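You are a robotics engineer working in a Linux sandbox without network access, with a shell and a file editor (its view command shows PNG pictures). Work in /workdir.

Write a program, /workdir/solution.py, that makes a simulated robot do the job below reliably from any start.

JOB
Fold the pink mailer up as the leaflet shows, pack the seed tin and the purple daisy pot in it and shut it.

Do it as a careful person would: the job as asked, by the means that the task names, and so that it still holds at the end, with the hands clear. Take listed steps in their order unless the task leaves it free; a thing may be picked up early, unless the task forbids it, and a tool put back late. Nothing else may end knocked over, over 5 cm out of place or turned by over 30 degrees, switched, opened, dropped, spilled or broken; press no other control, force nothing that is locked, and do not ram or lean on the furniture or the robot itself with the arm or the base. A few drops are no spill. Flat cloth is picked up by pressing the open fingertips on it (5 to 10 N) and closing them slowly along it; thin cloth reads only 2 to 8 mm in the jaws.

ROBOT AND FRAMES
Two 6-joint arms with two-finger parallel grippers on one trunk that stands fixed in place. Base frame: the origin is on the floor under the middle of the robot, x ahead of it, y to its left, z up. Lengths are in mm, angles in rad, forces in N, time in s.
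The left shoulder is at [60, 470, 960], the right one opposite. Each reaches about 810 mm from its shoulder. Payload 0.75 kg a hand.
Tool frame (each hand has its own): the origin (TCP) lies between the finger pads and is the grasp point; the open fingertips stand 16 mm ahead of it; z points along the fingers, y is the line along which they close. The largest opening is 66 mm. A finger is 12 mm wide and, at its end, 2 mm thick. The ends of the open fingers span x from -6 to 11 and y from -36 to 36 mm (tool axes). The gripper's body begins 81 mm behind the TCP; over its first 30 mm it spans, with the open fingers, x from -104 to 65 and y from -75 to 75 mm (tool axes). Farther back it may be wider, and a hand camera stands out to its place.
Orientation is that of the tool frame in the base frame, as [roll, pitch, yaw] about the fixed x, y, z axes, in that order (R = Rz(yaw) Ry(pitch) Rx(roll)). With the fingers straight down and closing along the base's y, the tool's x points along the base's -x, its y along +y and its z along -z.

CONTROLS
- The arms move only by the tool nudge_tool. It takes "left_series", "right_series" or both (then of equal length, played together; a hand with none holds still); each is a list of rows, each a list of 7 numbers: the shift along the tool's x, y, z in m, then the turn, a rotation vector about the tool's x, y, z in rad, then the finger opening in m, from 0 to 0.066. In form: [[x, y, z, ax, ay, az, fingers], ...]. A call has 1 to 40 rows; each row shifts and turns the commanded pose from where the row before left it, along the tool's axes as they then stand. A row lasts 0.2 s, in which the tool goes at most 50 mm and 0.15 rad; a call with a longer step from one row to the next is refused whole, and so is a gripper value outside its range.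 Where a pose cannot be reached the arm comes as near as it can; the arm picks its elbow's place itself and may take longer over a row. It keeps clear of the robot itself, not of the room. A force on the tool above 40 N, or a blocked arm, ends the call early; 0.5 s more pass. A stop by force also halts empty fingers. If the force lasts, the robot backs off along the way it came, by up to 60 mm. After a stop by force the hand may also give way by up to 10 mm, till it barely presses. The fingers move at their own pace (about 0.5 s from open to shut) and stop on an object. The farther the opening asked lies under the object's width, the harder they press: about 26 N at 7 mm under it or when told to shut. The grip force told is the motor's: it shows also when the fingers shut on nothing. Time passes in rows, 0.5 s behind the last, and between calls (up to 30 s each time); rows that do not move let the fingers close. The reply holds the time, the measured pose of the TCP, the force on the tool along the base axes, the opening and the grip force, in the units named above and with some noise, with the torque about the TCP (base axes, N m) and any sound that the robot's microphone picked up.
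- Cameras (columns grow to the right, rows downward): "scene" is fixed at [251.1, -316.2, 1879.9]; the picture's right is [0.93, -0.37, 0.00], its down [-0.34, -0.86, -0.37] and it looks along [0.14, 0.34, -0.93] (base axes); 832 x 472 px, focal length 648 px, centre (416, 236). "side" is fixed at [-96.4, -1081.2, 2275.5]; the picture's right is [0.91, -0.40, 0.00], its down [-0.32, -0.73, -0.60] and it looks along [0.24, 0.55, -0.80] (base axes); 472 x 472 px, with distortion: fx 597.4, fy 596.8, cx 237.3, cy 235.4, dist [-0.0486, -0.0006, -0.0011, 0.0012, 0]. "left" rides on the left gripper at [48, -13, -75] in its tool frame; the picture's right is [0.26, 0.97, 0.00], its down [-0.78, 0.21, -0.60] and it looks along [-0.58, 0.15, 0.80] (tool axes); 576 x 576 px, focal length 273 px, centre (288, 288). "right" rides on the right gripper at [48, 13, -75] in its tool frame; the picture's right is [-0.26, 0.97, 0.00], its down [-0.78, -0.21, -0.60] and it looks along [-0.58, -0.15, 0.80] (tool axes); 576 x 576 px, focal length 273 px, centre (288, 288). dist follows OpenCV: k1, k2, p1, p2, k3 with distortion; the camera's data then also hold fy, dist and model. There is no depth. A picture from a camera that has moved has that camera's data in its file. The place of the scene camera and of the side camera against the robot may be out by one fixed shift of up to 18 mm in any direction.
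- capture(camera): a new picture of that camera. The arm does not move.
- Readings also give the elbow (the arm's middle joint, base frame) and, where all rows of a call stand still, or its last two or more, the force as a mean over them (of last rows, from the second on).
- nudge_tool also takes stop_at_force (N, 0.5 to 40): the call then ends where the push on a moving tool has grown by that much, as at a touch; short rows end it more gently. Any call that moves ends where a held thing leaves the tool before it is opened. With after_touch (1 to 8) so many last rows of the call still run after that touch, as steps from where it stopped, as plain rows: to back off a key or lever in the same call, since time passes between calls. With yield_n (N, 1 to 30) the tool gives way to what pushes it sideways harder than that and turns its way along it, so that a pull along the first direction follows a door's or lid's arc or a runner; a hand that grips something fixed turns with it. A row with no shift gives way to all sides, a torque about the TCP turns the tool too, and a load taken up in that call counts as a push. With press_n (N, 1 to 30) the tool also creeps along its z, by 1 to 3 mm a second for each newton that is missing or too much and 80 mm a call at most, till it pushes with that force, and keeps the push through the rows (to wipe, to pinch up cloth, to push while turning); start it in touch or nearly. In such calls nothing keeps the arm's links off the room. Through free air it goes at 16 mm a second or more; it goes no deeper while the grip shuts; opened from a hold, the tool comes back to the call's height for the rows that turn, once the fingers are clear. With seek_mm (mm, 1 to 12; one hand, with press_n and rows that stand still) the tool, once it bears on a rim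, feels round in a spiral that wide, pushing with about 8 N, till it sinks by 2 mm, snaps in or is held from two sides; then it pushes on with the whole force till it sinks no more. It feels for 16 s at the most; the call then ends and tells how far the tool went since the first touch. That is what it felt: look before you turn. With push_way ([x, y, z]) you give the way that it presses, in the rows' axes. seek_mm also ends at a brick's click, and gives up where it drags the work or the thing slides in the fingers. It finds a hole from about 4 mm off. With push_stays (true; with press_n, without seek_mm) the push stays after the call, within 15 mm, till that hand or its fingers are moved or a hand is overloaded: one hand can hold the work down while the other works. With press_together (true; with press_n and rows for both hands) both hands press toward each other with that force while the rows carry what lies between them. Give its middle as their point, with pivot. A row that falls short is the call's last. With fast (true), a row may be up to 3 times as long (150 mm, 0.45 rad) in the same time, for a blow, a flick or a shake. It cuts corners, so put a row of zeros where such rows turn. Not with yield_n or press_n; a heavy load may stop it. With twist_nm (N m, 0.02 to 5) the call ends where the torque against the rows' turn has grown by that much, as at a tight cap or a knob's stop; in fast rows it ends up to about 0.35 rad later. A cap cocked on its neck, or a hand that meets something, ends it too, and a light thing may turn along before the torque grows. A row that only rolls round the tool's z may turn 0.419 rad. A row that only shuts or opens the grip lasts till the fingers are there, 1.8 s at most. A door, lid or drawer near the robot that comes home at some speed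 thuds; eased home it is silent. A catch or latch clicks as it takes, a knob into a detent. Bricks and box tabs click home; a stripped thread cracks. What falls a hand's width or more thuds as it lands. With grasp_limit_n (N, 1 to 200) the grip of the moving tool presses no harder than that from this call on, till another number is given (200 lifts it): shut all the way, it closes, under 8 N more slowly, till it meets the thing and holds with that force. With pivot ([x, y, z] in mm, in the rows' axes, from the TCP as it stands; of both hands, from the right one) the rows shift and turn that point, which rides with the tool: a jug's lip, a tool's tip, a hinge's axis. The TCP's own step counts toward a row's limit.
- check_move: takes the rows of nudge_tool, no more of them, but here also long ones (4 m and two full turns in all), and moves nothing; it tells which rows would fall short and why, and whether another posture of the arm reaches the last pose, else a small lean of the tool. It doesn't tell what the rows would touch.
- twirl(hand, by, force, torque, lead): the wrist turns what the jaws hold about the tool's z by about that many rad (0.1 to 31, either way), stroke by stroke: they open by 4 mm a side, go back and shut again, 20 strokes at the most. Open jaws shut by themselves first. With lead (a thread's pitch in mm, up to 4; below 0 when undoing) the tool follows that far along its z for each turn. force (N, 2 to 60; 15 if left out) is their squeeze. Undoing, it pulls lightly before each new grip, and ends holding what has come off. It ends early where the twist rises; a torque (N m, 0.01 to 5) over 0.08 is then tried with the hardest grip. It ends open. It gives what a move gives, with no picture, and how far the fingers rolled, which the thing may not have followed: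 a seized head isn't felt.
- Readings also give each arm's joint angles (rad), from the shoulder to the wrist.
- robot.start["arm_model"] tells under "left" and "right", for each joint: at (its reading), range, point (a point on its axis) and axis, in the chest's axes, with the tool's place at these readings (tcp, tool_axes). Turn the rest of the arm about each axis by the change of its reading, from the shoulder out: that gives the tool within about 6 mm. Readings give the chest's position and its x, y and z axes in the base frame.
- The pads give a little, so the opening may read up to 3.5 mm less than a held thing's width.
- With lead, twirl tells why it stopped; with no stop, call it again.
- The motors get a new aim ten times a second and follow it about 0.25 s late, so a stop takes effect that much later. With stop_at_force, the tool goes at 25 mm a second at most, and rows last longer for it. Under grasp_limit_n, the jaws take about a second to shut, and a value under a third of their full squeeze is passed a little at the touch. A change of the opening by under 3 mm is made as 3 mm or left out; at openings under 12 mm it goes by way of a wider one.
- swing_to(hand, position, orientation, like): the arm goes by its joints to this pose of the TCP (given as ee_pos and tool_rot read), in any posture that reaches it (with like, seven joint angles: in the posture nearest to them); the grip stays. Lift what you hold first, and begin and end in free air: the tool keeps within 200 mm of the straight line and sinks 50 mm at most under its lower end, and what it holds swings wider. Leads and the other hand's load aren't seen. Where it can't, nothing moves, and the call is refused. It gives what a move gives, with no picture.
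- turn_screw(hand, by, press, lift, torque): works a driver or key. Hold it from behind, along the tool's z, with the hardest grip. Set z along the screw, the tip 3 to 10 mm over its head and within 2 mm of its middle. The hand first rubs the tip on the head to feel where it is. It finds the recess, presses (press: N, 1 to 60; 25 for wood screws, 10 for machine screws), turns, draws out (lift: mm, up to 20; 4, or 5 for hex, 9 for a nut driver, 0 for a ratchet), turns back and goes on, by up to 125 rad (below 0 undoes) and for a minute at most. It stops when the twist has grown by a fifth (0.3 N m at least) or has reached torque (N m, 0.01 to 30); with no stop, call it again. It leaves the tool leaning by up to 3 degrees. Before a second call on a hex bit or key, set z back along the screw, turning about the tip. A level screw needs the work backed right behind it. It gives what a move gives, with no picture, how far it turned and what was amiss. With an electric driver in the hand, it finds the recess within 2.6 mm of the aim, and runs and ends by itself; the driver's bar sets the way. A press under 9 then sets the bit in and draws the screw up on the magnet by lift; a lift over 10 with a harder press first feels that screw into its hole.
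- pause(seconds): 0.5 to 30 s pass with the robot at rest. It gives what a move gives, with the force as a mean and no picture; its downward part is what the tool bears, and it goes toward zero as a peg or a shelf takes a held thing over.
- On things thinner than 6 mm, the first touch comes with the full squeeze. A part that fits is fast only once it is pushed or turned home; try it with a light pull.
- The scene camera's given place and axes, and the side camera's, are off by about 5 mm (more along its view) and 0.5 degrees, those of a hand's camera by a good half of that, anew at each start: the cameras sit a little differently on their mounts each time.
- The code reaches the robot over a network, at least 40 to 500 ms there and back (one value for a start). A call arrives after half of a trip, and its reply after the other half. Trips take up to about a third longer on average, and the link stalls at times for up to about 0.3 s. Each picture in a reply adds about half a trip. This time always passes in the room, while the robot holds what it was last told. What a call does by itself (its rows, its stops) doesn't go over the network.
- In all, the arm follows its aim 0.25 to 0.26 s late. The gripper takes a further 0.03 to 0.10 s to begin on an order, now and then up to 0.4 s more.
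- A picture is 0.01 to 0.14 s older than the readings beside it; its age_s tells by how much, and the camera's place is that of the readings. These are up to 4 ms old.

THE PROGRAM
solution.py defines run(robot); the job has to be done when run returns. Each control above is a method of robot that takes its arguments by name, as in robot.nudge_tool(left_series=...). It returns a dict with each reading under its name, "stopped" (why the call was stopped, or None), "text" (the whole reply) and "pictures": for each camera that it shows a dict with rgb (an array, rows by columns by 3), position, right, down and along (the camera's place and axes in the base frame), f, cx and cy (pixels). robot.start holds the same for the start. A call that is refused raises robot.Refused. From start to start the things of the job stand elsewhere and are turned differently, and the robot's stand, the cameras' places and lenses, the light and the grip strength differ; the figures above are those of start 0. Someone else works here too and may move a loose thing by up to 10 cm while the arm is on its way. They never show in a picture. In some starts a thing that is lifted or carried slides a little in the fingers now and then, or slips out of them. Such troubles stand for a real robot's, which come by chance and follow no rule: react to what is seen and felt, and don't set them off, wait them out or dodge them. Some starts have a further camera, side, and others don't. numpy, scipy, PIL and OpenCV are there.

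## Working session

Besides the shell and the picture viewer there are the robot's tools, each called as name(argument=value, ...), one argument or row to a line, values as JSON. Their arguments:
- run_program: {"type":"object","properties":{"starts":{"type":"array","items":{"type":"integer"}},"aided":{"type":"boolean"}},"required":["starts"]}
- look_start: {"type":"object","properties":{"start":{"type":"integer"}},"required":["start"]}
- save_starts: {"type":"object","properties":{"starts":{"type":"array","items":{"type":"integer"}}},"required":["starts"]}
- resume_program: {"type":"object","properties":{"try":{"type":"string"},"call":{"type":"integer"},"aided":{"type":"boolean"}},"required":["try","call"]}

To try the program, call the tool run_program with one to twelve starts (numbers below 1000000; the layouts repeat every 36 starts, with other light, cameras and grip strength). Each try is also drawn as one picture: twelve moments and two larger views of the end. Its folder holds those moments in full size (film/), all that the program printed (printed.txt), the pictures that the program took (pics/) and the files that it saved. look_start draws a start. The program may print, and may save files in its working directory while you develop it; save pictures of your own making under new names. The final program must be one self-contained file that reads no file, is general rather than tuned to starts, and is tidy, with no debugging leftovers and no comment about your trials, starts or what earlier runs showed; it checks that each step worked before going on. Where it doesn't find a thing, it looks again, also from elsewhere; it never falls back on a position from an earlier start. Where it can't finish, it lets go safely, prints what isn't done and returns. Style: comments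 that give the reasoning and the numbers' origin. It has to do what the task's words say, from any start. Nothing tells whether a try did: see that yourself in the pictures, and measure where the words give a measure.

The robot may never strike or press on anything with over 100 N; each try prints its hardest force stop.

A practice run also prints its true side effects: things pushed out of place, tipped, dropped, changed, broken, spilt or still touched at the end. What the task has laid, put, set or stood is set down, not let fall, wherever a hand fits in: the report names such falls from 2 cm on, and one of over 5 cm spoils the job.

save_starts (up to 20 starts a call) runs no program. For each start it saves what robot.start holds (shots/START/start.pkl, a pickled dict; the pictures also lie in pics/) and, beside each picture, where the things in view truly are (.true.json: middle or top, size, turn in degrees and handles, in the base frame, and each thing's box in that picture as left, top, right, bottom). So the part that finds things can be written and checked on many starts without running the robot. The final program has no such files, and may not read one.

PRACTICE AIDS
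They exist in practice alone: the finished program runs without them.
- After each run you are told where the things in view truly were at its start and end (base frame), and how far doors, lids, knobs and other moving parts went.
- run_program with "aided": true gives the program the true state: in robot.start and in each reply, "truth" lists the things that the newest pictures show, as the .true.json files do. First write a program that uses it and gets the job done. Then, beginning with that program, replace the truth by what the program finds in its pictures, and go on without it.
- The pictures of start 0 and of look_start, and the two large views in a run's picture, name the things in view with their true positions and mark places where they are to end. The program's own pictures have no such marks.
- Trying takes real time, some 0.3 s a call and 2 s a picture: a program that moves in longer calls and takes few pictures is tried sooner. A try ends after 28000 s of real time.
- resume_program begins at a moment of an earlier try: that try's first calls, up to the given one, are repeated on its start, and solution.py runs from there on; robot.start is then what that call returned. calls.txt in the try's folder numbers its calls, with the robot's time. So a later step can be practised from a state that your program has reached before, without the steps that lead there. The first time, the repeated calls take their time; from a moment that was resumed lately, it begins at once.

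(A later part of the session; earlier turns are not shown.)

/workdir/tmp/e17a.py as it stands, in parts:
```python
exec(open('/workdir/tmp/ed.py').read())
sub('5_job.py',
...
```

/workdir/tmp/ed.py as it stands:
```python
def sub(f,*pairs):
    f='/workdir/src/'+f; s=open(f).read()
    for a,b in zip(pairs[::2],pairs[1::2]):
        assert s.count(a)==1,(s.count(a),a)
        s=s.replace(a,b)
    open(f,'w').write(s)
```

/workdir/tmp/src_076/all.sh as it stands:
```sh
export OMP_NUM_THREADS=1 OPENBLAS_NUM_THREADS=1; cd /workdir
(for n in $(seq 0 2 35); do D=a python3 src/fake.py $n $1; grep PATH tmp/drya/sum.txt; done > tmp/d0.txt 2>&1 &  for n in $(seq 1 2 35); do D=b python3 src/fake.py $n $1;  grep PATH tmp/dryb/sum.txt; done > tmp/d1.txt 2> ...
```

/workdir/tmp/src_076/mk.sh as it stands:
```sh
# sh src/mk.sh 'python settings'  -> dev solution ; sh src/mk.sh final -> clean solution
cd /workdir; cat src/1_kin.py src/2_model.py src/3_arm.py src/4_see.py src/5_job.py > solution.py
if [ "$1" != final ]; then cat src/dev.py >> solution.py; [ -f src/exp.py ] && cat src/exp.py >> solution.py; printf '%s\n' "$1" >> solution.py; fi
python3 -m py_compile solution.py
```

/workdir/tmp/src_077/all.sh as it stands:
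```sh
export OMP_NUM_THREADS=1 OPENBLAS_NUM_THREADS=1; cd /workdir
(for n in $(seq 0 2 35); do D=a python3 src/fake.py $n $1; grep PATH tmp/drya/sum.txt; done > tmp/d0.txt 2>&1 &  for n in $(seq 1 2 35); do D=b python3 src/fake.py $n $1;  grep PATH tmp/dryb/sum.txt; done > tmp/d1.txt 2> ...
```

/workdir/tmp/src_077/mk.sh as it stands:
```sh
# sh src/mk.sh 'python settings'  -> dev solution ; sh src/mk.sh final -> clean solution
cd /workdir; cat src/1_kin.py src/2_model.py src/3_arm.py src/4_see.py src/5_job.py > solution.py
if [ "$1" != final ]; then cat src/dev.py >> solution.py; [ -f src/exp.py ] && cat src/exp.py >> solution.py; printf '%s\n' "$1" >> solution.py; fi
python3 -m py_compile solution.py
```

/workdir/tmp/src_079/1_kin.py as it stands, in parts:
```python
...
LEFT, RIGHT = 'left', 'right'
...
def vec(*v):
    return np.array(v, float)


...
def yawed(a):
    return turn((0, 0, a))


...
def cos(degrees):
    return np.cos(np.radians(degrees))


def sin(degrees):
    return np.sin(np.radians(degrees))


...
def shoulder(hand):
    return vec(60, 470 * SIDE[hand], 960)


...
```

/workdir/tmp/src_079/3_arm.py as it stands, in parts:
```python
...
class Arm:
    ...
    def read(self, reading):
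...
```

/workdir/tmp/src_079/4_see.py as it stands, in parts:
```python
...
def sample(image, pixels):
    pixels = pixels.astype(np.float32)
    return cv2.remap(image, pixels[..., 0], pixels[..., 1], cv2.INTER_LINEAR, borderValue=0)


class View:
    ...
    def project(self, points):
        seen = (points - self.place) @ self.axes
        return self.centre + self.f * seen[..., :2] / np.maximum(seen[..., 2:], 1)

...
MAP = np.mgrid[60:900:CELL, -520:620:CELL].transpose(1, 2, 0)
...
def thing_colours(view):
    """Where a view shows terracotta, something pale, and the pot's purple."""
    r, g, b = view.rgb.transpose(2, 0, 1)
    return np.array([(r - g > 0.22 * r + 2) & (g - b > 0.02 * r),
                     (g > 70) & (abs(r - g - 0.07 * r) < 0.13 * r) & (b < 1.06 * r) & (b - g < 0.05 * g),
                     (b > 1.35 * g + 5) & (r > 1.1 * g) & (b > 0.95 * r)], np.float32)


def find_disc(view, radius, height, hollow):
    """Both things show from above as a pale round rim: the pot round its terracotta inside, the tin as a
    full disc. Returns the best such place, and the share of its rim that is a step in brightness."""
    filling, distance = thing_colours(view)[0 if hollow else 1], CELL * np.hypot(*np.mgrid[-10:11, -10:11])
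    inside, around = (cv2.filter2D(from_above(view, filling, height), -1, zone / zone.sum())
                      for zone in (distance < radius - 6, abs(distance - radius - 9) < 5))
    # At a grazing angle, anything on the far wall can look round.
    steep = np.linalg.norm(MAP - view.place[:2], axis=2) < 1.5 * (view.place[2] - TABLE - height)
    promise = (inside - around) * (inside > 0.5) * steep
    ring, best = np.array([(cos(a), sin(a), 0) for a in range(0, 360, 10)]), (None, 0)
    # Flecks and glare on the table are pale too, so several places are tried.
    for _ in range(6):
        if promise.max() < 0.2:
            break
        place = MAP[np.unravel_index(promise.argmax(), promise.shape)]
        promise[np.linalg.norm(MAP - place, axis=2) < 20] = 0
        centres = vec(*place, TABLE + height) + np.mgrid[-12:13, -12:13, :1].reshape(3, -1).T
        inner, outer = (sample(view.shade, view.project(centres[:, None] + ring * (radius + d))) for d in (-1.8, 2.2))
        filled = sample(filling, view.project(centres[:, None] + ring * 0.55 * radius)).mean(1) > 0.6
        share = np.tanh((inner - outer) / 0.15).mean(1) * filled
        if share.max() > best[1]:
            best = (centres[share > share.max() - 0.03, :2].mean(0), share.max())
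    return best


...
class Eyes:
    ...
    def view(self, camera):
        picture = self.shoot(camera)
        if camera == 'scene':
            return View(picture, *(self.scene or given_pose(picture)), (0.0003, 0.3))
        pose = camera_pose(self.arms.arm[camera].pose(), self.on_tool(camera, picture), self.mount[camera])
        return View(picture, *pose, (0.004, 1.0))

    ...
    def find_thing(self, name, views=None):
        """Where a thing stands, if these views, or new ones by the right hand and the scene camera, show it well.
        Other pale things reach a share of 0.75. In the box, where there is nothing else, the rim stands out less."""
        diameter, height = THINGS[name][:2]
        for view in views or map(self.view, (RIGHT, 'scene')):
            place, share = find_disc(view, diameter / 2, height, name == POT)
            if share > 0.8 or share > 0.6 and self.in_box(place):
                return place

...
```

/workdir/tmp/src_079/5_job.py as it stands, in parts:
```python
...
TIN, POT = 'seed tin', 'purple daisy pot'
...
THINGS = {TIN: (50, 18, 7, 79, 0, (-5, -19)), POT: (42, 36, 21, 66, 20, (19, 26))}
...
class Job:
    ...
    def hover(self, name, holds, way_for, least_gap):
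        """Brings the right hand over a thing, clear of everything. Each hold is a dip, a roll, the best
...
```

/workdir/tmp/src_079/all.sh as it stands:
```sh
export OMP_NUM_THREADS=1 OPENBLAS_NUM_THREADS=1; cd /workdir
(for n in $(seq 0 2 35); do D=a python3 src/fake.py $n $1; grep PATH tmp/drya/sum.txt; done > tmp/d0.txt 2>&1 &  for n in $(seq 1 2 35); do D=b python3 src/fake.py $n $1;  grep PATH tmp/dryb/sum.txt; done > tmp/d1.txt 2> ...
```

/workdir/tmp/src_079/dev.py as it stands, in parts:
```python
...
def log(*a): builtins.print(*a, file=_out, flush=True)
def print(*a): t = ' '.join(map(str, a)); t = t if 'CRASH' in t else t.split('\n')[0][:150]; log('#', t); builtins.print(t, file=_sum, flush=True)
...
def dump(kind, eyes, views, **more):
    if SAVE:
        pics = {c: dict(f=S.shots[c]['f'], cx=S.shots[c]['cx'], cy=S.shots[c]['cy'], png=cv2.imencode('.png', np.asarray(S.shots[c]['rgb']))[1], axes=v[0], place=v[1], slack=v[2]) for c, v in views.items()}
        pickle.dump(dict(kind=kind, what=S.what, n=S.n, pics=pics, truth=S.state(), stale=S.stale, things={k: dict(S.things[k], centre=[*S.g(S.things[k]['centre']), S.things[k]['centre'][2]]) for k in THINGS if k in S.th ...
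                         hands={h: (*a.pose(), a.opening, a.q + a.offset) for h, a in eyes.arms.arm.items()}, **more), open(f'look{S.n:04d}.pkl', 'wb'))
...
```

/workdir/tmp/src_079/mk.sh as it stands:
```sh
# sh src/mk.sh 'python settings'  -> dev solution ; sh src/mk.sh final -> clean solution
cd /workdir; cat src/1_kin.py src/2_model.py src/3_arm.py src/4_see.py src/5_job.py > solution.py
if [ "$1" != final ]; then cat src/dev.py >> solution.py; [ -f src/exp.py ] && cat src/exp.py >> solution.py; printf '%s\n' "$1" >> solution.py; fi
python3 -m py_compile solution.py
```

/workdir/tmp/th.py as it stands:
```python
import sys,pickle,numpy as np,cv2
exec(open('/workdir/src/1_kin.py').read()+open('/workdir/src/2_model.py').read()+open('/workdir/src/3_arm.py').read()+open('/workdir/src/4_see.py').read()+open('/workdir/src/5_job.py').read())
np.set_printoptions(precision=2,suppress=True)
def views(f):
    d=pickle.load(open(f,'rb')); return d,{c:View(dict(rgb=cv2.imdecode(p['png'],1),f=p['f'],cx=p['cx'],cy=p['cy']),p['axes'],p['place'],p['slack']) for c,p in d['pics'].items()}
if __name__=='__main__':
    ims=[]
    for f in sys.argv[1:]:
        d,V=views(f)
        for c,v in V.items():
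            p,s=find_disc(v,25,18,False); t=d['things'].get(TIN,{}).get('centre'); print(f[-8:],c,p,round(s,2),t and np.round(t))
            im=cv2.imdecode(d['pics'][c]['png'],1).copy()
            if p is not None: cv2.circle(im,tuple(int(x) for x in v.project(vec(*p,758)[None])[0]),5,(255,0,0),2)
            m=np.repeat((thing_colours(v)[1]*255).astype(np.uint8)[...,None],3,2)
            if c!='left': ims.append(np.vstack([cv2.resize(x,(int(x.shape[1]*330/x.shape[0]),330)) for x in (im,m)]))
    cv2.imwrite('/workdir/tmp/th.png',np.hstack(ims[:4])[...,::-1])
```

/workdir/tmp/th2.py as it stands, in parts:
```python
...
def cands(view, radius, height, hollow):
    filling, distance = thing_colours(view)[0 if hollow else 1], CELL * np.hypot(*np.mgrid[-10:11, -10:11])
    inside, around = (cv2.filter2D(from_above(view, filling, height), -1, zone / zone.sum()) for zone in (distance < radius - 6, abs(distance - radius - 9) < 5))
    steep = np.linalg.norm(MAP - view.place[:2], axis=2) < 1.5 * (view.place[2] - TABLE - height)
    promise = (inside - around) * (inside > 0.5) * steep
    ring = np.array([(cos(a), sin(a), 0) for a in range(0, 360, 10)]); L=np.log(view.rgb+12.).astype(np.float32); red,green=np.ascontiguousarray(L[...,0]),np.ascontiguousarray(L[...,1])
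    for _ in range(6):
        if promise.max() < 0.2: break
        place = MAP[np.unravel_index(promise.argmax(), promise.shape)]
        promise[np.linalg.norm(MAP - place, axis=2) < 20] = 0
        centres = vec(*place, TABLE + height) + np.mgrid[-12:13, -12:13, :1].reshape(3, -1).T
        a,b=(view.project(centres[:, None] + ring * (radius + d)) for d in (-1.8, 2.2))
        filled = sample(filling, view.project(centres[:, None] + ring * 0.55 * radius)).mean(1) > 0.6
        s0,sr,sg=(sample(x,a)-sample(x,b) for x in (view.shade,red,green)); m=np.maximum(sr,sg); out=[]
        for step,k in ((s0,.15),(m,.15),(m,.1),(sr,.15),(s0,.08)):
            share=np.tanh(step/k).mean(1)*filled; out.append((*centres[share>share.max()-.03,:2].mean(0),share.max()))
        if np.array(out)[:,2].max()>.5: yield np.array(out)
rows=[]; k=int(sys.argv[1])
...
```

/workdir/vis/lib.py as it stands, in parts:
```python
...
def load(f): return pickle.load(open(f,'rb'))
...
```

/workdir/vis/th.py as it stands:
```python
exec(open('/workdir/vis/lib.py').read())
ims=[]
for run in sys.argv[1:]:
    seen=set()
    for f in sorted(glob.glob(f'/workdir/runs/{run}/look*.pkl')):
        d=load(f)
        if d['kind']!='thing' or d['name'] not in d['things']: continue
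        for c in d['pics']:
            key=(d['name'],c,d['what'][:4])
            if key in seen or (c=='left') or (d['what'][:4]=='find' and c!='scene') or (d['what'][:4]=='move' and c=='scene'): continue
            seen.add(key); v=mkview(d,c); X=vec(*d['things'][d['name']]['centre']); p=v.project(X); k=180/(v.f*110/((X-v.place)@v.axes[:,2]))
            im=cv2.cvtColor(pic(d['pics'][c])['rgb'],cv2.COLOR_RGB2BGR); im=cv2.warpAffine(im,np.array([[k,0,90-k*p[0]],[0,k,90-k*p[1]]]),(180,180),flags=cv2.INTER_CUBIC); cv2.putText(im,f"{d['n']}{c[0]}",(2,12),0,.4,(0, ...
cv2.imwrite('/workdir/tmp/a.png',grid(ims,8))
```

```bash
cd /workdir; cat > tmp/th4.py <<'EOF'
exec(open('/workdir/tmp/th.py').read().split("if __name__")[0])
ims=[]
for f in sys.argv[1:]:
    d,V=views('/workdir/runs/'+f+'.pkl'); v=V['right']; p,s=find_disc(v,25,18,False); t=d['things'][TIN]['centre']; print(f,p,round(s,2),np.round(t),v.place)
    if p is None or np.linalg.norm(p-t[:2])>10: p=vec(*t[:2])
    im=cv2.imdecode(d['pics']['right']['png'],1).copy(); c=v.project(vec(*p,758)[None])[0]; o=np.clip(c-110,0,576-220).astype(int); im=cv2.resize(im[o[1]:o[1]+220,o[0]:o[0]+220],None,fx=2,fy=2)
    ring=np.array([(cos(a),sin(a),0) for a in range(0,360,10)])
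    for dd,col in ((-1.8,(255,0,0)),(2.2,(0,160,0))):
        for x in v.project(vec(*p,758)+ring*(25+dd)): cv2.circle(im,tuple(int(k) for k in (x-o)*2),1,col,-1)
    ims.append(im)
cv2.imwrite('/workdir/tmp/th.png',np.hstack(ims)[...,::-1])
EOF
python3 tmp/th4.py 080_start127/look0092 080_start134/look0067 080_start134/look0075; awk '/-- move the seed tin/,/-- prise/' runs/080_start134/out.txt | grep -v 'TEXT\|set_down' | cut -c1-100 | head -14
```

```text
080_start127/look0092 [ 529. -196.] 0.7 [ 527. -197.  749.] [ 554.4  -205.04  892.57]
080_start134/look0067 [497. -38.] 0.67 [497. -37. 749.] [525.52 -44.22 894.  ]
080_start134/look0075 [506.5  40.5] 0.49 [497. -37. 749.] [525.37 -42.63 894.2 ]
-- move the seed tin aside
62 THING seed tin [497.5 -38. ] err [ 0.3 -1.2]
63 hover.travel |r [143 -183 59] e[-2 2 -1] F[-10 -6 0]
67 THING seed tin None
68 look_for.travel |r [96 -234 186] e[3 0 -1] F[11 5 0]
69 THING seed tin [497.2 -36.6] err [-0.   0.2]
70 hover.travel |r [146 -185 61] e[0 -2 1] F[-4 -3 2]
75 THING seed tin None
76 look_for.travel |r [92 -233 186] e[-1 0 -1] F[10 6 2]
77 THING seed tin [497.2 -36.6] err [-0.   0.2]
78 hover.travel |r [144 -185 60] e[-2 -1 0] F[2 1 2]
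81 THING seed tin [498. -37.] err [ 0.8 -0.2]
82 park.pick |r [144 -185 27] e[-2 -1 1] F[-1 -1 2]
86 pick.grasp |r [145 -186 5] e[-1 -1 -2] F[-5 -3 2]
```

View /workdir/tmp/th.png

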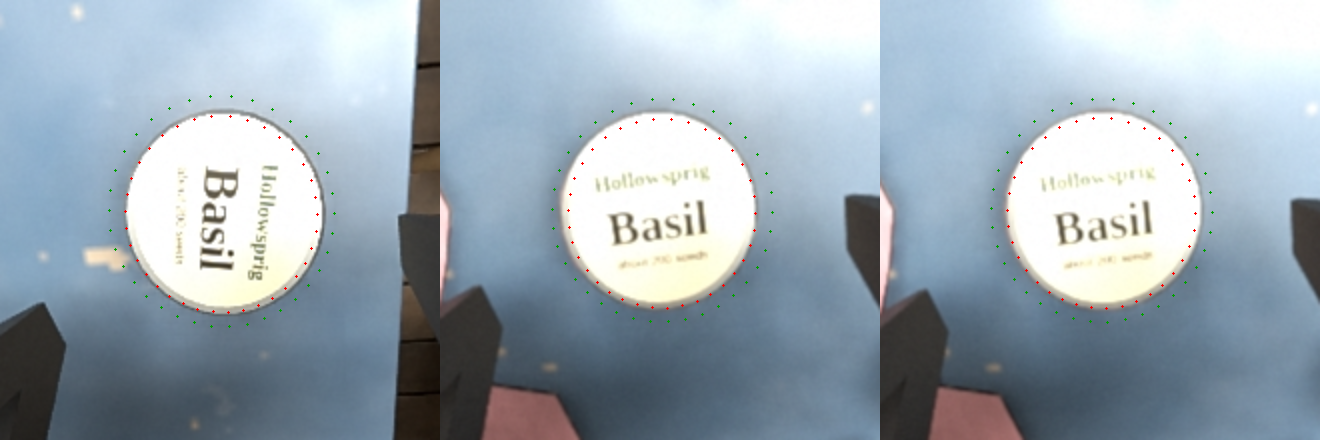

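```bash
cd /workdir; python3 - <<'EOF'
s=open('/workdir/tmp/th2.py').read()
a=s.index("        filled = sample"); b=s.index("        if np.array(out)")
s=s[:a]+'''        f0 = sample(filling, view.project(centres[:, None] + ring * 0.55 * radius)).mean(1) > 0.6
        f1 = sample(filling, view.project(centres[:, None] + ring * radius * np.resize([0.3, 0.55, 0.75], (36, 1)))).mean(1) > 0.6
        c=view.project(centres[:, None] + ring * (radius -3.5))
        s0,sr=(sample(x,a)-sample(x,b) for x in (view.shade,red)); m=np.maximum(sr,s0); out=[]
        m2=np.maximum(m,np.maximum(*(sample(x,c)-sample(x,b) for x in (view.shade,red))))
        for step,k,filled in ((s0,.15,f0),(m,.15,f1),(s0,.15,f1),(m2,.15,f1),(m,.2,f1)):
            share=np.tanh(step/k).mean(1)*filled; out.append((*centres[share>share.max()-.03,:2].mean(0),share.max()))
'''+s[b:]
s=s.replace("np.log(view.rgb+12.)","np.log(view.rgb+15.)")
open('/workdir/tmp/th2.py','w').write(s)
EOF
export OMP_NUM_THREADS=1 OPENBLAS_NUM_THREADS=1; (timeout 560 python3 tmp/th2.py 0 & timeout 560 python3 tmp/th2.py 1; wait); python3 tmp/th3.py | grep -v '^   0\|^. close\|^\[(' | sed 's/hover.*false/false/' | cut -c1-200
```

```text
1902
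2219
seed tin 3375 true 942 false 2354 bare of true [0.71 0.72 0.83 0.91]
--- bare>.5
0 false [0.7  0.71 0.75 0.75 0.76 0.78]
1 false [0.7  0.73 0.75 0.75 0.77 0.78]
2 false [0.7  0.71 0.75 0.75 0.76 0.78]
3 false [0.78 0.79 0.8  0.81 0.81 0.81]
4 false [0.66 0.69 0.71 0.72 0.72 0.74]
err of accepted [1.37 4.6  7.81] 715 656 between 15 15
=== per view seed tin
115
[[0.47 0.65 0.67 0.69 0.7  0.75 0.77 0.78 0.8  0.91 0.91 0.91 0.91 0.92]
 [0.53 0.66 0.81 0.83 0.83 0.87 0.89 0.9  0.93 0.96 0.96 0.97 0.97 0.98]
 [0.42 0.55 0.65 0.69 0.7  0.75 0.77 0.78 0.8  0.91 0.91 0.91 0.91 0.92]
 [0.77 0.97 0.98 0.99 0.99 0.99 0.99 0.99 0.99 0.99 0.99 0.99 0.99 0.99]
 [0.5  0.63 0.75 0.78 0.79 0.82 0.85 0.85 0.87 0.92 0.94 0.94 0.95 0.95]]
['start134k0067', 'start134k0075', 'start127k0092', 'start127k0100', 'start127k0115', 'start127k0131', 'start127k0138', 'start127k0146']
purple daisy pot 742 true 660 false 79 bare of true [0.55 0.78 0.81 0.89]
--- bare>.5
0 false [0.4  0.4  0.41 0.41 0.41 0.57]
1 false [0.44 0.45 0.46 0.46 0.46 0.59]
2 false [0.4  0.4  0.41 0.41 0.41 0.57]
3 false [0.58 0.59 0.6  0.61 0.63 0.63]
4 false [0.4  0.41 0.41 0.42 0.43 0.57]
err of accepted [1.22 2.91 5.01] 596 497 between 1 1
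=== per view purple daisy pot
100
[[0.84 0.89 0.92 0.93 0.93 0.93 0.94 0.94 0.94 0.94 0.94 0.94 0.94 0.95]
 [0.93 0.95 0.95 0.95 0.96 0.96 0.97 0.97 0.97 0.97 0.97 0.98 0.98 0.98]
 [0.84 0.89 0.92 0.93 0.93 0.93 0.94 0.94 0.94 0.94 0.94 0.94 0.94 0.95]
 [0.93 0.95 0.95 0.95 0.96 0.96 0.97 0.97 0.97 0.97 0.97 0.98 0.98 0.98]
 [0.87 0.9  0.9  0.92 0.92 0.93 0.93 0.94 0.94 0.94 0.94 0.94 0.95 0.95]]
[]
```

```bash
cd /workdir; cat > tmp/th5.py <<'EOF'
exec(open('/workdir/tmp/th.py').read().split("if __name__")[0])
import glob
out=[]
for D in sorted(glob.glob('/workdir/runs/07[3-9]_*')+glob.glob('/workdir/runs/080_*')):
    for f in sorted(glob.glob(D+'/look*.pkl')):
        d=pickle.load(open(f,'rb'))
        if d['kind']!='thing' or d['name']!=TIN or TIN not in d['things'] or np.linalg.norm(d['pics']['right']['place']-d['things'][TIN]['centre'])>200: continue
        d,V=views(f); v=V['right']; t=d['things'][TIN]['centre']; P=np.mgrid[-18:19,-18:19,:1].reshape(3,-1).T; P=P[np.linalg.norm(P,axis=1)<18]; X=v.project(vec(*t[:2],t[2]+9)+P)
        if (X<0).any() or (X>575).any(): continue
        r,g,b=(sample(np.ascontiguousarray(v.rgb[...,k]),X) for k in range(3))
        out.append((sample(thing_colours(v)[1],X).mean(),f[18:26]+f[-9:-4],(g>70).mean(),((r-g)/r>-.06).mean(),((r-g)/r<.2).mean(),(b<1.06*r).mean(),(b<1.05*g).mean(),np.percentile((r-g)/r,[5,25,50,95]),np.median([r,g,b],1)))
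out.sort(key=lambda o:o[0])
for o in out[:7]+out[40:42]: print(*[np.round(x,2) if not isinstance(x,str) else x for x in o])
print(len(out))
EOF
python3 tmp/th5.py; python3 tmp/th3.py | grep '^3 close' | sed 's/.*err/err/'; sed -n 88,108p src/4_see.py
```

```text
0.51 start134k0075 1.0 1.0 1.0 0.52 0.97 [-0.04 -0.03 -0.03 -0.  ] [[173.94]
 [179.7 ]
 [182.8 ]]
0.59 start134k0067 1.0 1.0 1.0 0.6 0.97 [-0.04 -0.03 -0.03  0.  ] [[180.03]
 [185.97]
 [184.32]]
0.65 start128k0103 0.98 0.99 1.0 0.7 1.0 [-0.05 -0.04 -0.04  0.01] [[190.72]
 [198.37]
 [192.18]]
0.89 start120k0062 0.99 1.0 1.0 0.91 0.96 [-0.04 -0.03 -0.03  0.05] [[223.61]
 [222.88]
 [204.66]]
0.89 start121k0096 1.0 1.0 1.0 0.89 1.0 [-0.04 -0.04 -0.02  0.01] [[221.22]
 [223.88]
 [210.21]]
0.95 start104k0442 0.96 1.0 1.0 1.0 1.0 [-0.01  0.04  0.06  0.07] [[225.1 ]
 [213.39]
 [186.06]]
0.95 start120k0444 0.97 1.0 1.0 1.0 1.0 [-0.03 -0.02 -0.01  0.07] [[232.2 ]
 [225.36]
 [199.64]]
0.99 start125k0484 1.0 1.0 1.0 1.0 1.0 [0.02 0.03 0.04 0.06] [[217.36]
 [207.6 ]
 [187.37]]
0.99 start125k0088 0.99 1.0 1.0 1.0 1.0 [0.   0.02 0.02 0.05] [[216.69]
 [210.05]
 [191.83]]
115
err [1.85 5.29 8.77] box [0.52 0.53]
err [1.44 3.68 6.63] box [0.53 0.54]
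    """A picture, with its camera's pose and how far that may be out (rad, mm)."""

    def __init__(self, picture, axes, place, slack):
        self.axes, self.place, self.slack = axes, place, slack
        self.f, self.centre = picture['f'], vec(picture['cx'], picture['cy']) - 0.5
        rgb = cv2.GaussianBlur(np.asarray(picture['rgb'], np.float32), (0, 0), 0.7)
        r, g, b = rgb.transpose(2, 0, 1)
        # The card's red exceeds its green by a quarter in full light and by nearly half in shade; glare bleaches it.
        least = np.minimum(r * np.interp(r, [30, 170, 230], [0.3, 0.14, 0.08]), 0.5 * (255 - g)) + 3
        self.card = ((r - g > least) & (g > 0.33 * r) & (r > 25) & (g - b < 0.25 * (r - g))).astype(np.float32)
        self.pink = (r + b) / 2 - g
        bluish = rgb[(b > r + 15) & (g > 70)]
        self.rgb = rgb * (TABLE_COLOUR / np.median(bluish, 0) if len(bluish) > 2000 else np.ones(3)).astype(np.float32)
        r, g, b = self.rgb.transpose(2, 0, 1)
        self.table = ((b - r > 0.07 * b + 2) & (g > r) & (g > 40)).astype(np.float32)
        # The room is brown and green. Grey may be a hand in front of the mailer, so it tells nothing.
        self.evidence = self.card - np.maximum(self.table, (g - b > 0.13 * g + 2) & (g > 30)) * (1 - self.card)
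        self.shade = np.log(g + 15)

    def project(self, points):
        seen = (points - self.place) @ self.axes
```

```bash
cd /workdir; cat > tmp/e17b.py <<'EOF'
exec(open('/workdir/tmp/ed.py').read())
sub('4_see.py',
"""        self.pink = (r + b) / 2 - g
""","""        self.pink = (r + b) / 2 - g
        self.white = rgb.min(2) > 240       # overexposed, so of no known colour
""",
"""                     (g > 70) & (abs(r - g - 0.07 * r) < 0.13 * r) & (b < 1.06 * r) & (b - g < 0.05 * g),
""","""                     (g > 70) & (abs(r - g - 0.07 * r) < 0.13 * r) & (b < 1.06 * r) & (b - g < 0.05 * g) | view.white,
""",
"""    # Flecks and glare on the table are pale too, so several places are tried.
""","""    # The rim stands out best from the pink card in green, and from the blue table in red.
    shades = (view.shade, np.log(view.rgb[..., 0] + 15))
    # Flecks and glare on the table are pale too, so several places are tried.
""",
"""        inner, outer = (sample(view.shade, view.project(centres[:, None] + ring * (radius + d))) for d in (-1.8, 2.2))
        filled = sample(filling, view.project(centres[:, None] + ring * 0.55 * radius)).mean(1) > 0.6
        share = np.tanh((inner - outer) / 0.15).mean(1) * filled
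""","""        middle, *rim, outside = (view.project(centres[:, None] + ring * r) for r in (0.55 * radius, *radius + vec(-3.5, -1.8, 2.2)))
        step = np.max([sample(shade, inner) - sample(shade, outside) for shade in shades for inner in rim], 0)
        share = np.tanh(step / 0.15).mean(1) * (sample(filling, middle).mean(1) > 0.6)
""")
EOF
python3 tmp/e17b.py; cat > tmp/th6.py <<'EOF'
import glob,os,sys
exec(open('/workdir/tmp/th.py').read().split("if __name__")[0])
rows=[]; k=int(sys.argv[1])
for D in sorted(glob.glob('/workdir/runs/07[3-9]_*')+glob.glob('/workdir/runs/080_*'))[k::2]:
    if not os.path.exists(D+'/map.pkl'): continue
    bare=pickle.load(open(D+'/map.pkl','rb'))['bare']
    for f in sorted(glob.glob(D+'/look*.pkl')):
        d=pickle.load(open(f,'rb'))
        if d['kind']=='sight' or 'mailer' in d['what'] or any(w in d['what'] for w in ('lid wing','shut')) and 'prise' not in d['what']: continue
        d,V=views(f); st=d['after']
        for name in THINGS:
            if name not in d['things']: continue
            t=d['things'][name]
            for c,v in V.items():
                p,s=find_disc(v,THINGS[name][0]/2,THINGS[name][1],name==POT)
                if p is None: p=vec(0,0)
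                box=(abs(yawed(np.radians(st[2]))[:2,:2].T@(p-st[:2]))<(45,65)).all()
                rows.append((f[14:],d['kind']=='thing' and d['name']==name,name,c,p,s,np.array(t['centre']),t.get('tilt',0),bare[np.linalg.norm(MAP-p,axis=2)<70].mean() if p.any() else 0,box,np.linalg.norm(v.place-t['centre']),d['what']))
pickle.dump(rows,open(f'/workdir/tmp/th6_{k}.pkl','wb'))
EOF
cat > tmp/th7.py <<'EOF'
import pickle,numpy as np
np.set_printoptions(precision=2,suppress=True,linewidth=200)
R=sum((pickle.load(open(f'/workdir/tmp/th6_{k}.pkl','rb')) for k in (0,1)),[])
for name in ('seed tin','purple daisy pot'):
    r=[x for x in R if x[2]==name]; c=lambda i:np.array([x[i] for x in r]); s=c(5); e=np.linalg.norm(c(4)-c(6)[:,:2],axis=1); up=c(7)<10; B=c(8); box=c(9); hover=c(1)&(c(3)=='right')&(c(10)<200)&up; scene=c(1)&(c(3)=='scene')&up
    print(name,len(r),'hover',hover.sum(),np.sort(s[hover]*(e[hover]<9))[:6],'err',np.percentile(e[hover&(s>.88)],[50,95,100]))
    print('  scene',scene.sum(),[((s[scene]>t)&(e[scene]<9)).sum() for t in (.8,.85,.88,.9)],'in box true',np.percentile(s[box&(e<9)],[0,5,25,50]),'in box false',np.sort(s[box&(e>25)])[-4:],'fallen',np.sort(s[~up&(e<30)])[-3:])
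    F=(e>25)&(B>.5)&~box; print('  false on table',np.sort(s[F])[-8:],'off',np.sort(s[(e>25)&(B<=.5)])[-3:],'err>.88',np.percentile(e[(s>.88)&(e<25)],[50,95,100]))
    for i in [*np.argsort(-s*F)[:3],*np.argsort(-s*(box&(e>25)))[:2]]: print('   ',r[i][0],r[i][3],r[i][4],round(s[i],2),r[i][6],r[i][11])
EOF
export OMP_NUM_THREADS=1 OPENBLAS_NUM_THREADS=1; time (timeout 570 python3 tmp/th6.py 0 & timeout 570 python3 tmp/th6.py 1; wait); python3 tmp/th7.py
```

```text
seed tin 3952 hover 115 [0.98 0.99 0.99 0.99 0.99 0.99] err [1.16 2.87 4.19]
  scene 101 [np.int64(65), np.int64(65), np.int64(64), np.int64(64)] in box true [0.46 0.67 1.   1.  ] in box false [0.34 0.35 0.37 0.48] fallen []
  false on table [0.72 0.76 0.77 0.78 0.78 0.79 0.8  0.81] off [0.95 0.95 0.97] err>.88 [1.32 4.3  9.18]
    077_start113/look0407.pkl scene [508.46 515.69] 0.81 [ 564.27 -220.14  749.  ] fold the left side wall
    077_start113/look0303.pkl scene [506.73 517.18] 0.8 [ 564.27 -220.14  749.  ] fold the left back ear
    077_start113/look0215.pkl scene [507.91 516.45] 0.79 [ 564.27 -220.14  749.  ] bend the front wall
    080_start127/look0447.pkl right [383.75 -17.5 ] 0.48 [ 554.83 -196.35  749.  ] fold the right front ear
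    077_start121/look0170.pkl right [348.23 -19.77] 0.37 [ 560.22 -159.06  749.  ] raise the back wall
purple daisy pot 3952 hover 101 [0.   0.93 0.95 0.95 0.95 0.96] err [1.42 3.4  3.6 ]
  scene 82 [np.int64(59), np.int64(53), np.int64(50), np.int64(50)] in box true [0.23 0.4  0.6  0.98] in box false [] fallen [0.29 0.29 0.59]
  false on table [0.56 0.57 0.58 0.6  0.6  0.61 0.63 0.71] off [0.66 0.66 0.66] err>.88 [ 1.22  3.09 14.8 ]
    074_start107/look0494.pkl scene [ 661.  -269.5] 0.71 [ 651.27 -245.75  810.  ] pack the purple daisy pot
    080_start129/look0391.pkl left [234. 106.] 0.63 [ 609.02 -113.31  758.  ] fold the left side wall
    080_start129/look0492.pkl left [229.33 105.67] 0.61 [ 607.72 -220.31  809.  ] pack the purple daisy pot
    073_start100/look0054.pkl right [0. 0.] 0.0 [ 581.26 -153.46  758.  ] find the seed tin
    073_start100/look0054.pkl scene [ 581.67 -152.67] 0.97 [ 581.26 -153.46  758.  ] find the seed tin
real	3m2.186s
user	5m42.376s
sys	0m1.536s
```

```bash
cd /workdir; grep -n '^CELL\|^MAP' src/4_see.py; cat > tmp/e17c.py <<'EOF'
exec(open('/workdir/tmp/ed.py').read())
sub('4_see.py',
"def find_disc(view, radius, height, hollow):","def find_disc(view, radius, height, hollow, where):",
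"""    full disc. Returns the best such place, and the share of its rim that is a step in brightness.""",
"""    full disc. Returns the best such place among the cells `where`, and the share of its rim that is a step in brightness.""",
"(inside > 0.5) * steep\n","(inside > 0.5) * steep * where\n",
"""        middle, *rim, outside = (view.project(centres[:, None] + ring * r) for r in (0.55 * radius, *radius + vec(-3.5, -1.8, 2.2)))
""","""        radii = (0.55 * radius, radius - 3.5, radius - 1.8, radius + 2.2)
        middle, *rim, outside = (view.project(centres[:, None] + ring * r) for r in radii)
""",
"""        Other pale things reach a share of 0.75. In the box, where there is nothing else, the rim stands out less.\"\"\"
        diameter, height = THINGS[name][:2]
""","""        Other pale things on the table reach a share of 0.8. In the box, where there is nothing else, the rim stands out less.\"\"\"
        diameter, height = THINGS[name][:2]
        on_table = cv2.blur(self.bare.astype(np.float32), (25, 25)) > 0.45      # mostly table for 60 mm around
""",
"""name == POT)
            if share > 0.8 or""","""name == POT, on_table)
            if share > 0.87 or""")
EOF
python3 tmp/e17c.py; sed -i 's/name==POT)$/name==POT,cv2.blur(bare.astype(np.float32),(25,25))>.45)/' tmp/th6.py; sed -i 's/(B>.5)/(B>.01)/; s/(B<=.5)/(B<=.01)/; s/\.88/.87/g' tmp/th7.py; echo "    print([x[0] for x,h,k in zip(r,hover,s*(e<9)) if h and k<.87])" >> tmp/th7.py
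export OMP_NUM_THREADS=1 OPENBLAS_NUM_THREADS=1; (timeout 570 python3 tmp/th6.py 0 & timeout 570 python3 tmp/th6.py 1; wait); python3 tmp/th7.py | sed 's/np.int64//g' | cut -c1-200; awk 'length>128' src/[1-5]*.py
```

```text
266:CELL = 4.0
267:MAP = np.mgrid[60:900:CELL, -520:620:CELL].transpose(1, 2, 0)
seed tin 3952 hover 115 [0.98 0.99 0.99 0.99 0.99 0.99] err [1.16 2.87 4.19]
  scene 101 [(65), (65), (64), (64)] in box true [0.46 0.67 1.   1.  ] in box false [0.34 0.35 0.37 0.48] fallen []
  false on table [0.76 0.77 0.78 0.78 0.78 0.79 0.8  0.81] off [0. 0. 0.] err>.87 [1.32 4.31 9.18]
    077_start113/look0407.pkl scene [508.46 515.69] 0.81 [ 564.27 -220.14  749.  ] fold the left side wall
    077_start113/look0303.pkl scene [506.73 517.18] 0.8 [ 564.27 -220.14  749.  ] fold the left back ear
    077_start113/look0215.pkl scene [507.91 516.45] 0.79 [ 564.27 -220.14  749.  ] bend the front wall
    080_start127/look0447.pkl right [383.75 -17.5 ] 0.48 [ 554.83 -196.35  749.  ] fold the right front ear
    077_start121/look0170.pkl right [348.23 -19.77] 0.37 [ 560.22 -159.06  749.  ] raise the back wall
[]
purple daisy pot 3952 hover 101 [0.   0.93 0.95 0.95 0.95 0.96] err [1.42 3.4  3.6 ]
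  scene 82 [(59), (53), (51), (50)] in box true [0.23 0.4  0.59 0.98] in box false [] fallen [0.27 0.29 0.29]
  false on table [0.58 0.6  0.6  0.61 0.62 0.62 0.63 0.71] off [0. 0. 0.] err>.87 [ 1.2   3.09 14.8 ]
    074_start107/look0494.pkl scene [ 661.  -269.5] 0.71 [ 651.27 -245.75  810.  ] pack the purple daisy pot
    080_start129/look0391.pkl left [234. 106.] 0.63 [ 609.02 -113.31  758.  ] fold the left side wall
    077_start116/look0455.pkl left [229. 108.] 0.62 [ 645.09 -203.25  758.  ] pack the seed tin
    073_start100/look0054.pkl right [0. 0.] 0.0 [ 581.26 -153.46  758.  ] find the seed tin
    073_start100/look0054.pkl scene [ 581.67 -152.67] 0.97 [ 581.26 -153.46  758.  ] find the seed tin
['077_start118/look0066.pkl']
        Other pale things on the table reach a share of 0.8. In the box, where there is nothing else, the rim stands out less."""
```

```bash
cd /workdir; python3 - <<'EOF'
exec(open('/workdir/tmp/ed.py').read())
sub('4_see.py',"(25, 25)) > 0.45      # mostly table for 60 mm around","(33, 33)) > 0.45      # mostly table for 65 mm around",
"Other pale things on the table reach a share of 0.8. In the box, where there is nothing else, the rim stands out less.","Other pale things on the table reach a share of 0.8. In the box there is nothing else, and less of the rim shows.")
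EOF
sed -i 's/(25,25)/(33,33)/' tmp/th6.py; grep -n '^6[2-9] ' runs/077_start118/out.txt | cut -c1-130; export OMP_NUM_THREADS=1 OPENBLAS_NUM_THREADS=1; (timeout 570 python3 tmp/th6.py 0 & timeout 570 python3 tmp/th6.py 1; wait); python3 tmp/th7.py | grep 'hover\|false on' | sed 's/np.int64//g' | cut -c1-200; sed -n '/^def find_lying_pot/,/^def [a-z]/p' src/4_see.py | head -40
```

```text
62:66 THING purple daisy pot [ 559.5 -135.5] err [0.1 0.4]
63:67 hover.travel |r [137 -255 92] e[1 1 0] F[9 4 -3]
64:69 THING purple daisy pot [ 561.  -135.5] err [1.6 0.4]
seed tin 3952 hover 115 [0.98 0.99 0.99 0.99 0.99 0.99] err [1.16 2.87 4.19]
  false on table [0.85 0.85 0.86 0.87 0.87 0.9  0.91 0.93] off [0. 0. 0.] err>.87 [1.32 4.31 9.18]
purple daisy pot 3952 hover 101 [0.   0.93 0.95 0.95 0.95 0.96] err [1.42 3.4  3.6 ]
  false on table [0.62 0.62 0.63 0.63 0.63 0.64 0.65 0.71] off [0. 0. 0.] err>.87 [ 1.2   3.09 14.8 ]
def find_lying_pot(view):
    """The place and the heading (from mouth to foot) at which the pot on its side best covers its
    colours, and the share that it covers. It rests on collar and foot, so it slopes by 13 degrees."""
    clay, pale, purple = thing_colours(view)
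    seeds = cv2.blur(from_above(view, purple, 25), (7, 7))
    if seeds.max() < 0.1:
        return None, None, 0
    seed = MAP[np.unravel_index(seeds.argmax(), seeds.shape)]
    centres = vec(*seed, TABLE + 18.5) + np.mgrid[-24:25:2, -24:25:2, :1].reshape(3, -1).T
    ring, best = np.array([(cos(a), sin(a), 0) for a in range(0, 360, 20)]), (None, None, 0)
    # Rings on mouth, collar and body (with its pale daisies): how far toward the foot, radius, width, normals, colours.
    rings = [(-18, 6, 8, -UP, clay), (-18, 14, 7, -UP, clay), *[(z, 21, 4.5, ring, pale) for z in (-16, -11)],
             *[(z, 17.3 - z / 7, 6, ring, purple + 0.5 * pale) for z in (-5, 1, 7, 13)]]
    for heading in range(-180, 180, 6):
        axes, covered, area = pointing(heading, 13), 0, 0
        sight = unit(view.place - centres.mean(0)) @ axes
        for z, radius, width, normals, colours in rings:
            shown = radius * width * np.maximum(normals @ sight, 0) * np.ones(len(ring))
            covered = covered + sample(colours, view.project(centres[:, None] + (radius * ring + z * UP) @ axes.T)) @ shown
            area += shown.sum()
        if covered.max() / area > best[2]:
            best = (centres[covered.argmax(), :2], heading, covered.max() / area)
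    return best


def given_pose(picture):
```

```bash
cd /workdir; python3 - <<'EOF'
import pickle,numpy as np
np.set_printoptions(precision=2,suppress=True,linewidth=200)
R=sum((pickle.load(open(f'/workdir/tmp/th6_{k}.pkl','rb')) for k in (0,1)),[])
r=[x for x in R if x[2]=='seed tin' and np.linalg.norm(x[4]-x[6][:2])>25 and not x[9]]; r.sort(key=lambda x:-x[5])
for x in r[:5]: print(x[0],x[3],x[4],round(x[5],2),round(x[8],2))
print('in reach')
for x in [x for x in r if np.linalg.norm(x[4]-(60,-470))<820][:6]: print(x[0],x[3],x[4],round(x[5],2),round(x[8],2))
t=[np.linalg.norm(x[6][:2]-(60,-470)) for x in R]; print(max(t))
EOF
```

```text
080_start130/look0433.pkl scene [476.5 409.2] 0.93 0.4
080_start130/look0485.pkl scene [476.27 410.55] 0.91 0.4
080_start130/look0234.pkl scene [477.   407.77] 0.9 0.39
080_start130/look0193.pkl scene [476.44 409.33] 0.87 0.4
077_start124/look0262.pkl scene [429.09 399.73] 0.87 0.37
in reach
073_start102/look0503.pkl right [759. -42.] 0.74 0.5
074_start111/look0126.pkl scene [540.83 -53.17] 0.72 0.98
074_start111/look0137.pkl scene [543.38 -54.62] 0.72 0.98
077_start113/look0111.pkl right [ 279.91 -362.27] 0.71 0.39
080_start128/look0465.pkl scene [304.5 118.5] 0.71 1.0
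077_start115/look0481.pkl right [ 742.67 -109.33] 0.69 0.45
690.2387604962366
```

```bash
cd /workdir; python3 - <<'EOF'
exec(open('/workdir/tmp/ed.py').read())
sub('4_see.py',"""        on_table = cv2.blur(self.bare.astype(np.float32), (33, 33)) > 0.45      # mostly table for 65 mm around
""","""        on_table = cv2.blur(self.bare.astype(np.float32), (33, 33)) > 0.45      # mostly table for 65 mm around
        in_reach = np.linalg.norm(MAP - shoulder(RIGHT)[:2], axis=2) < 810
""","name == POT, on_table)","name == POT, on_table & in_reach)","share > 0.87 or","share > 0.84 or",
"Other pale things on the table reach a share of 0.8.","Flecks and glare on the table reach a share of 0.75.")
EOF
grep -h 'out of reach' runs/07[3-9]_*/sum.txt runs/080_*/sum.txt | cut -c1-60 | wc -l; grep -l 'out of reach' runs/07[3-9]_*/sum.txt runs/080_*/sum.txt; grep -h 'BRANCH' runs/07[3-9]_*/sum.txt runs/080_*/sum.txt | cut -c1-120; grep -h 'trying again' runs/07[3-9]_*/sum.txt runs/080_*/sum.txt | cut -c1-120 | sort | uniq -c; sed -n '355,357p' runs/080_start127/calls.txt | cut -c1-300
```

```text
7
runs/073_start102/sum.txt
runs/074_start110/sum.txt
runs/076_start109/sum.txt
runs/077_start114/sum.txt
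runs/077_start124/sum.txt
runs/080_start127/sum.txt
runs/080_start135/sum.txt
   BRANCH 440 fold_side.travel [ 0.3  0.5  2.2  1.8  0.8 -2.6] [ 0.4  0.2  2.1 -0.5 -0.  -0.3]
   BRANCH 267 bear_down.travel [ 1.   0.8  1.  -0.1  1.3 -2.1] [ 0.6  0.2  1.8 -1.7 -0.   0.4]
   BRANCH 336 stand_pot_up.travel [ 1.   0.9  1.1  2.5 -1.3 -1.2] [0.8 0.8 1.2 1.  0.  0.3]
   BRANCH 245 bear_down.travel [ 1.   0.8  1.1 -0.1  1.2 -2.1] [ 0.6  0.2  1.9 -1.7 -0.   0.3]
   BRANCH 611 stand_by.travel [ 0.1  0.1  1.9 -2.1 -1.2  1.2] [ 0.6  0.2  2.  -0.8  0.   1.9]
   BRANCH 355 bear_down.travel [ 1.   0.8  1.1 -0.2  1.2 -2.1] [ 0.6  0.2  1.8 -1.4 -0.  -0. ]
   BRANCH 432 fold_side.travel [ 0.3  0.5  2.3  1.8  0.8 -2.7] [ 0.4  0.2  2.1 -0.5 -0.  -0.3]
      1 trying again to find the mailer: stopped in row 6 (left hand): the force on the tool passed its limit at 41 N (the readi
      1 trying again to find the mailer: stopped in row 6 (left hand): the force on the tool passed its limit at 52 N (the readi
      2 trying again to find the mailer: the blank has been moved
      1 trying again to find the mailer: the hand does not meet the blank
      2 trying again to find the mailer: the mailer is not in sight, or not in any shape that it should have
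      1 trying again to find the mailer: the right arm would run into its end stops
      3 trying again to move the purple daisy pot aside: the purple daisy pot is not in sight
      3 trying again to move the purple daisy pot aside: the purple daisy pot is not in the jaws
      1 trying again to move the seed tin aside: the seed tin does not stay where it was seen
      3 trying again to pack the purple daisy pot: the hand cannot get at the fallen purple daisy pot
      1 trying again to pack the purple daisy pot: the purple daisy pot is not in the jaws
      1 trying again to pack the seed tin: something holds up the left hand
      4 trying again to pack the seed tin: the mailer is not in sight, or not in any shape that it should have
      1 trying again to pack the seed tin: the seed tin is not in the jaws
355 601.7 s nudge_tool
356 603.1 s swing_to
357 609.1 s nudge_tool
```

```bash
cd /workdir; grep -l 'pack the seed tin: the mailer' runs/07[3-9]_*/sum.txt; for d in runs/07[3-4]_*; do echo -n "${d#runs/} $(tail -1 $d/sum.txt | cut -c1-40); "; done; echo; for f in $(grep -l 'pack the seed tin: the mailer' runs/07[3-9]_*/sum.txt); do tail -14 $f | cut -c1-150; done
```

```text
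runs/073_start104/sum.txt
073_start100 ALL DONE; 073_start101 ALL DONE; 073_start102 ALL DONE; 073_start103 ALL DONE; 073_start104 NOT DONE pack the seed tin; 073_start105 ALL DONE; 074_start104 NOT DONE find the mailer; 074_start106 ALL DONE; 074_start107 ALL DONE; 074_start108 ALL DONE; 074_start109 NOT DONE move the purple daisy pot aside; 074_start110 ALL DONE; 074_start111 ALL DONE; 074_start112 ALL DONE; 
   >> 424 heard: click, click
c431 fold the right side wall [394  21  -1] RO=90 RT=80 RI=99 RFE=90
c431 latch the right side wall [394  21  -1]
c431 lean the lid back [394  21  -1]
   L 451  err [  2.  -51.3   8.3] back+266 lid-3? LT+5 LI-6 RT+4 RI-5 0.9s FAILED
   L 461  err [ -20.1 -133.9   19.7] lid-3? LT+5 LI-6 RT+4 RI-5 1.5s FAILED
trying again to pack the seed tin: the mailer is not in sight, or not in any shape that it should have
   L 464  err [ -20.1 -133.9   19.7] lid-3? LT+5 LI-6 RT+4 RI-5 2.2s FAILED
trying again to pack the seed tin: the mailer is not in sight, or not in any shape that it should have
   L 467  err [ -20.1 -133.9   19.7] lid-3? LT+5 LI-6 RT+4 RI-5 2.2s FAILED
trying again to pack the seed tin: the mailer is not in sight, or not in any shape that it should have
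   L 470  err [ -20.1 -133.9   19.7] lid-3? LT+5 LI-6 RT+4 RI-5 2.1s FAILED
trying again to pack the seed tin: the mailer is not in sight, or not in any shape that it should have
NOT DONE pack the seed tin
```

```bash
cd /workdir; sh src/mk.sh ''; sh src/all.sh > /dev/null; cat tmp/d0.txt tmp/d1.txt | grep -c 'ALL DONE'; rm -rf tmp/src_080; cp -r src tmp/src_080; sh src/mk.sh final; wc -l solution.py; awk 'length>128' solution.py; grep -n -i 'truth\|aided\|debug\|open(\|pickle\|trial\b\|\btry \|run [0-9]\|start [0-9]' solution.py; grep -n 'print(' solution.py; python3 -m pyflakes solution.py 2>&1 | head; sed -n 1,32p solution.py
cat > tmp/chk.py <<'EOF'
import sys,glob
for d in sorted(glob.glob(f'/workdir/runs/{sys.argv[1]}_start*')):
    L=open(d+'/printed.txt').read().strip().split('\n'); print(d.split('/')[-1], ' | '.join(l[:130] for l in L))
EOF
```

```text
36
2094 solution.py
840:        scores = [score(trial) for trial in trials]
861:        trial = state.copy()
862:        trial[indices] = values
863:        return trial
876:                state = max(trials, key=lambda trial: score(trial, i))
879:                state = max(trials, key=lambda trial: score(trial, i))
880:            state = climb(lambda trial: score(trial, i), state, [i], 8)
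1379:                print(f'trying again to {what}: {trouble}')
2088:        print(f'Not done: could not {what}, nor do what comes after it.')
2092:            print(f'The hands may not be clear: {trouble}')
2094:        print('The mailer is folded, packed and shut.')
python3.13: No module named pyflakes
"""Folds the pink mailer as its leaflet shows, packs the seed tin and the daisy pot in it and shuts it.

The mailer is modelled as its die line: rigid panels joined by creases. Fitting that model to the
pictures first calibrates the arms and the cameras, and after each step tells the mailer's place and
the angle of every crease. One hand holds the mailer while the other folds, and a step is repeated
till its result is seen or felt. Card springs back, so every crease is bent well past a right angle.

Lengths are in mm, forces in N, the joints' angles in rad and all other angles in degrees.
"""
import re
from contextlib import suppress
from itertools import product

import cv2
import numpy as np
from scipy.optimize import least_squares
from scipy.spatial.distance import cdist
from scipy.spatial.transform import Rotation

LEFT, RIGHT = 'left', 'right'
SIDE = {LEFT: 1, RIGHT: -1}
OTHER = {LEFT: RIGHT, RIGHT: LEFT}
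TABLE = 740.0
UP = np.array([0, 0, 1.0])


def vec(*v):
    return np.array(v, float)


def unit(v):
    return np.asarray(v, float) / np.linalg.norm(v)
```

```bash
cd /workdir; grep -c 'guess' src/4_see.py; sed -i 's/\btrials\b/candidates/g; s/\btrial\b/candidate/g' src/4_see.py; sh src/mk.sh final; awk 'length>128' solution.py; grep -n 'candidate' solution.py | cut -c1-140; md5sum solution.py
```

```text
0
839:        candidates = [state + sign * step / (1 if i < 2 else 2.5) * np.eye(len(state))[i] for i in indices for sign in (1, -1)]
840:        scores = [score(candidate) for candidate in candidates]
842:            best, state = max(scores), candidates[np.argmax(scores)]
861:        candidate = state.copy()
862:        candidate[indices] = values
863:        return candidate
873:            name, candidates = CREASES[i - 3], [state]
875:                candidates += [with_values([i, i + 1, i + 2], shape) for shape in SIDE_WALL_SHAPES]
876:                state = max(candidates, key=lambda candidate: score(candidate, i))
878:                candidates = [state] + [with_values(i, angle) for angle in np.arange(*SWING[name.split()[-1]], 6.0)]
879:                state = max(candidates, key=lambda candidate: score(candidate, i))
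880:            state = climb(lambda candidate: score(candidate, i), state, [i], 8)
73bdde5f3fcba378b3ea89eef2fc8e29  solution.py
```

```bash
cd /workdir; sed -i 's/\bcandidates\b/guesses/g; s/\bcandidate\b/guess/g' src/4_see.py; sh src/mk.sh final; awk 'length>128' solution.py; md5sum solution.py; cp solution.py tmp/final_a.py
```

```text
c5d222e6e5ffa17c9a969cf0eade933b  solution.py
```

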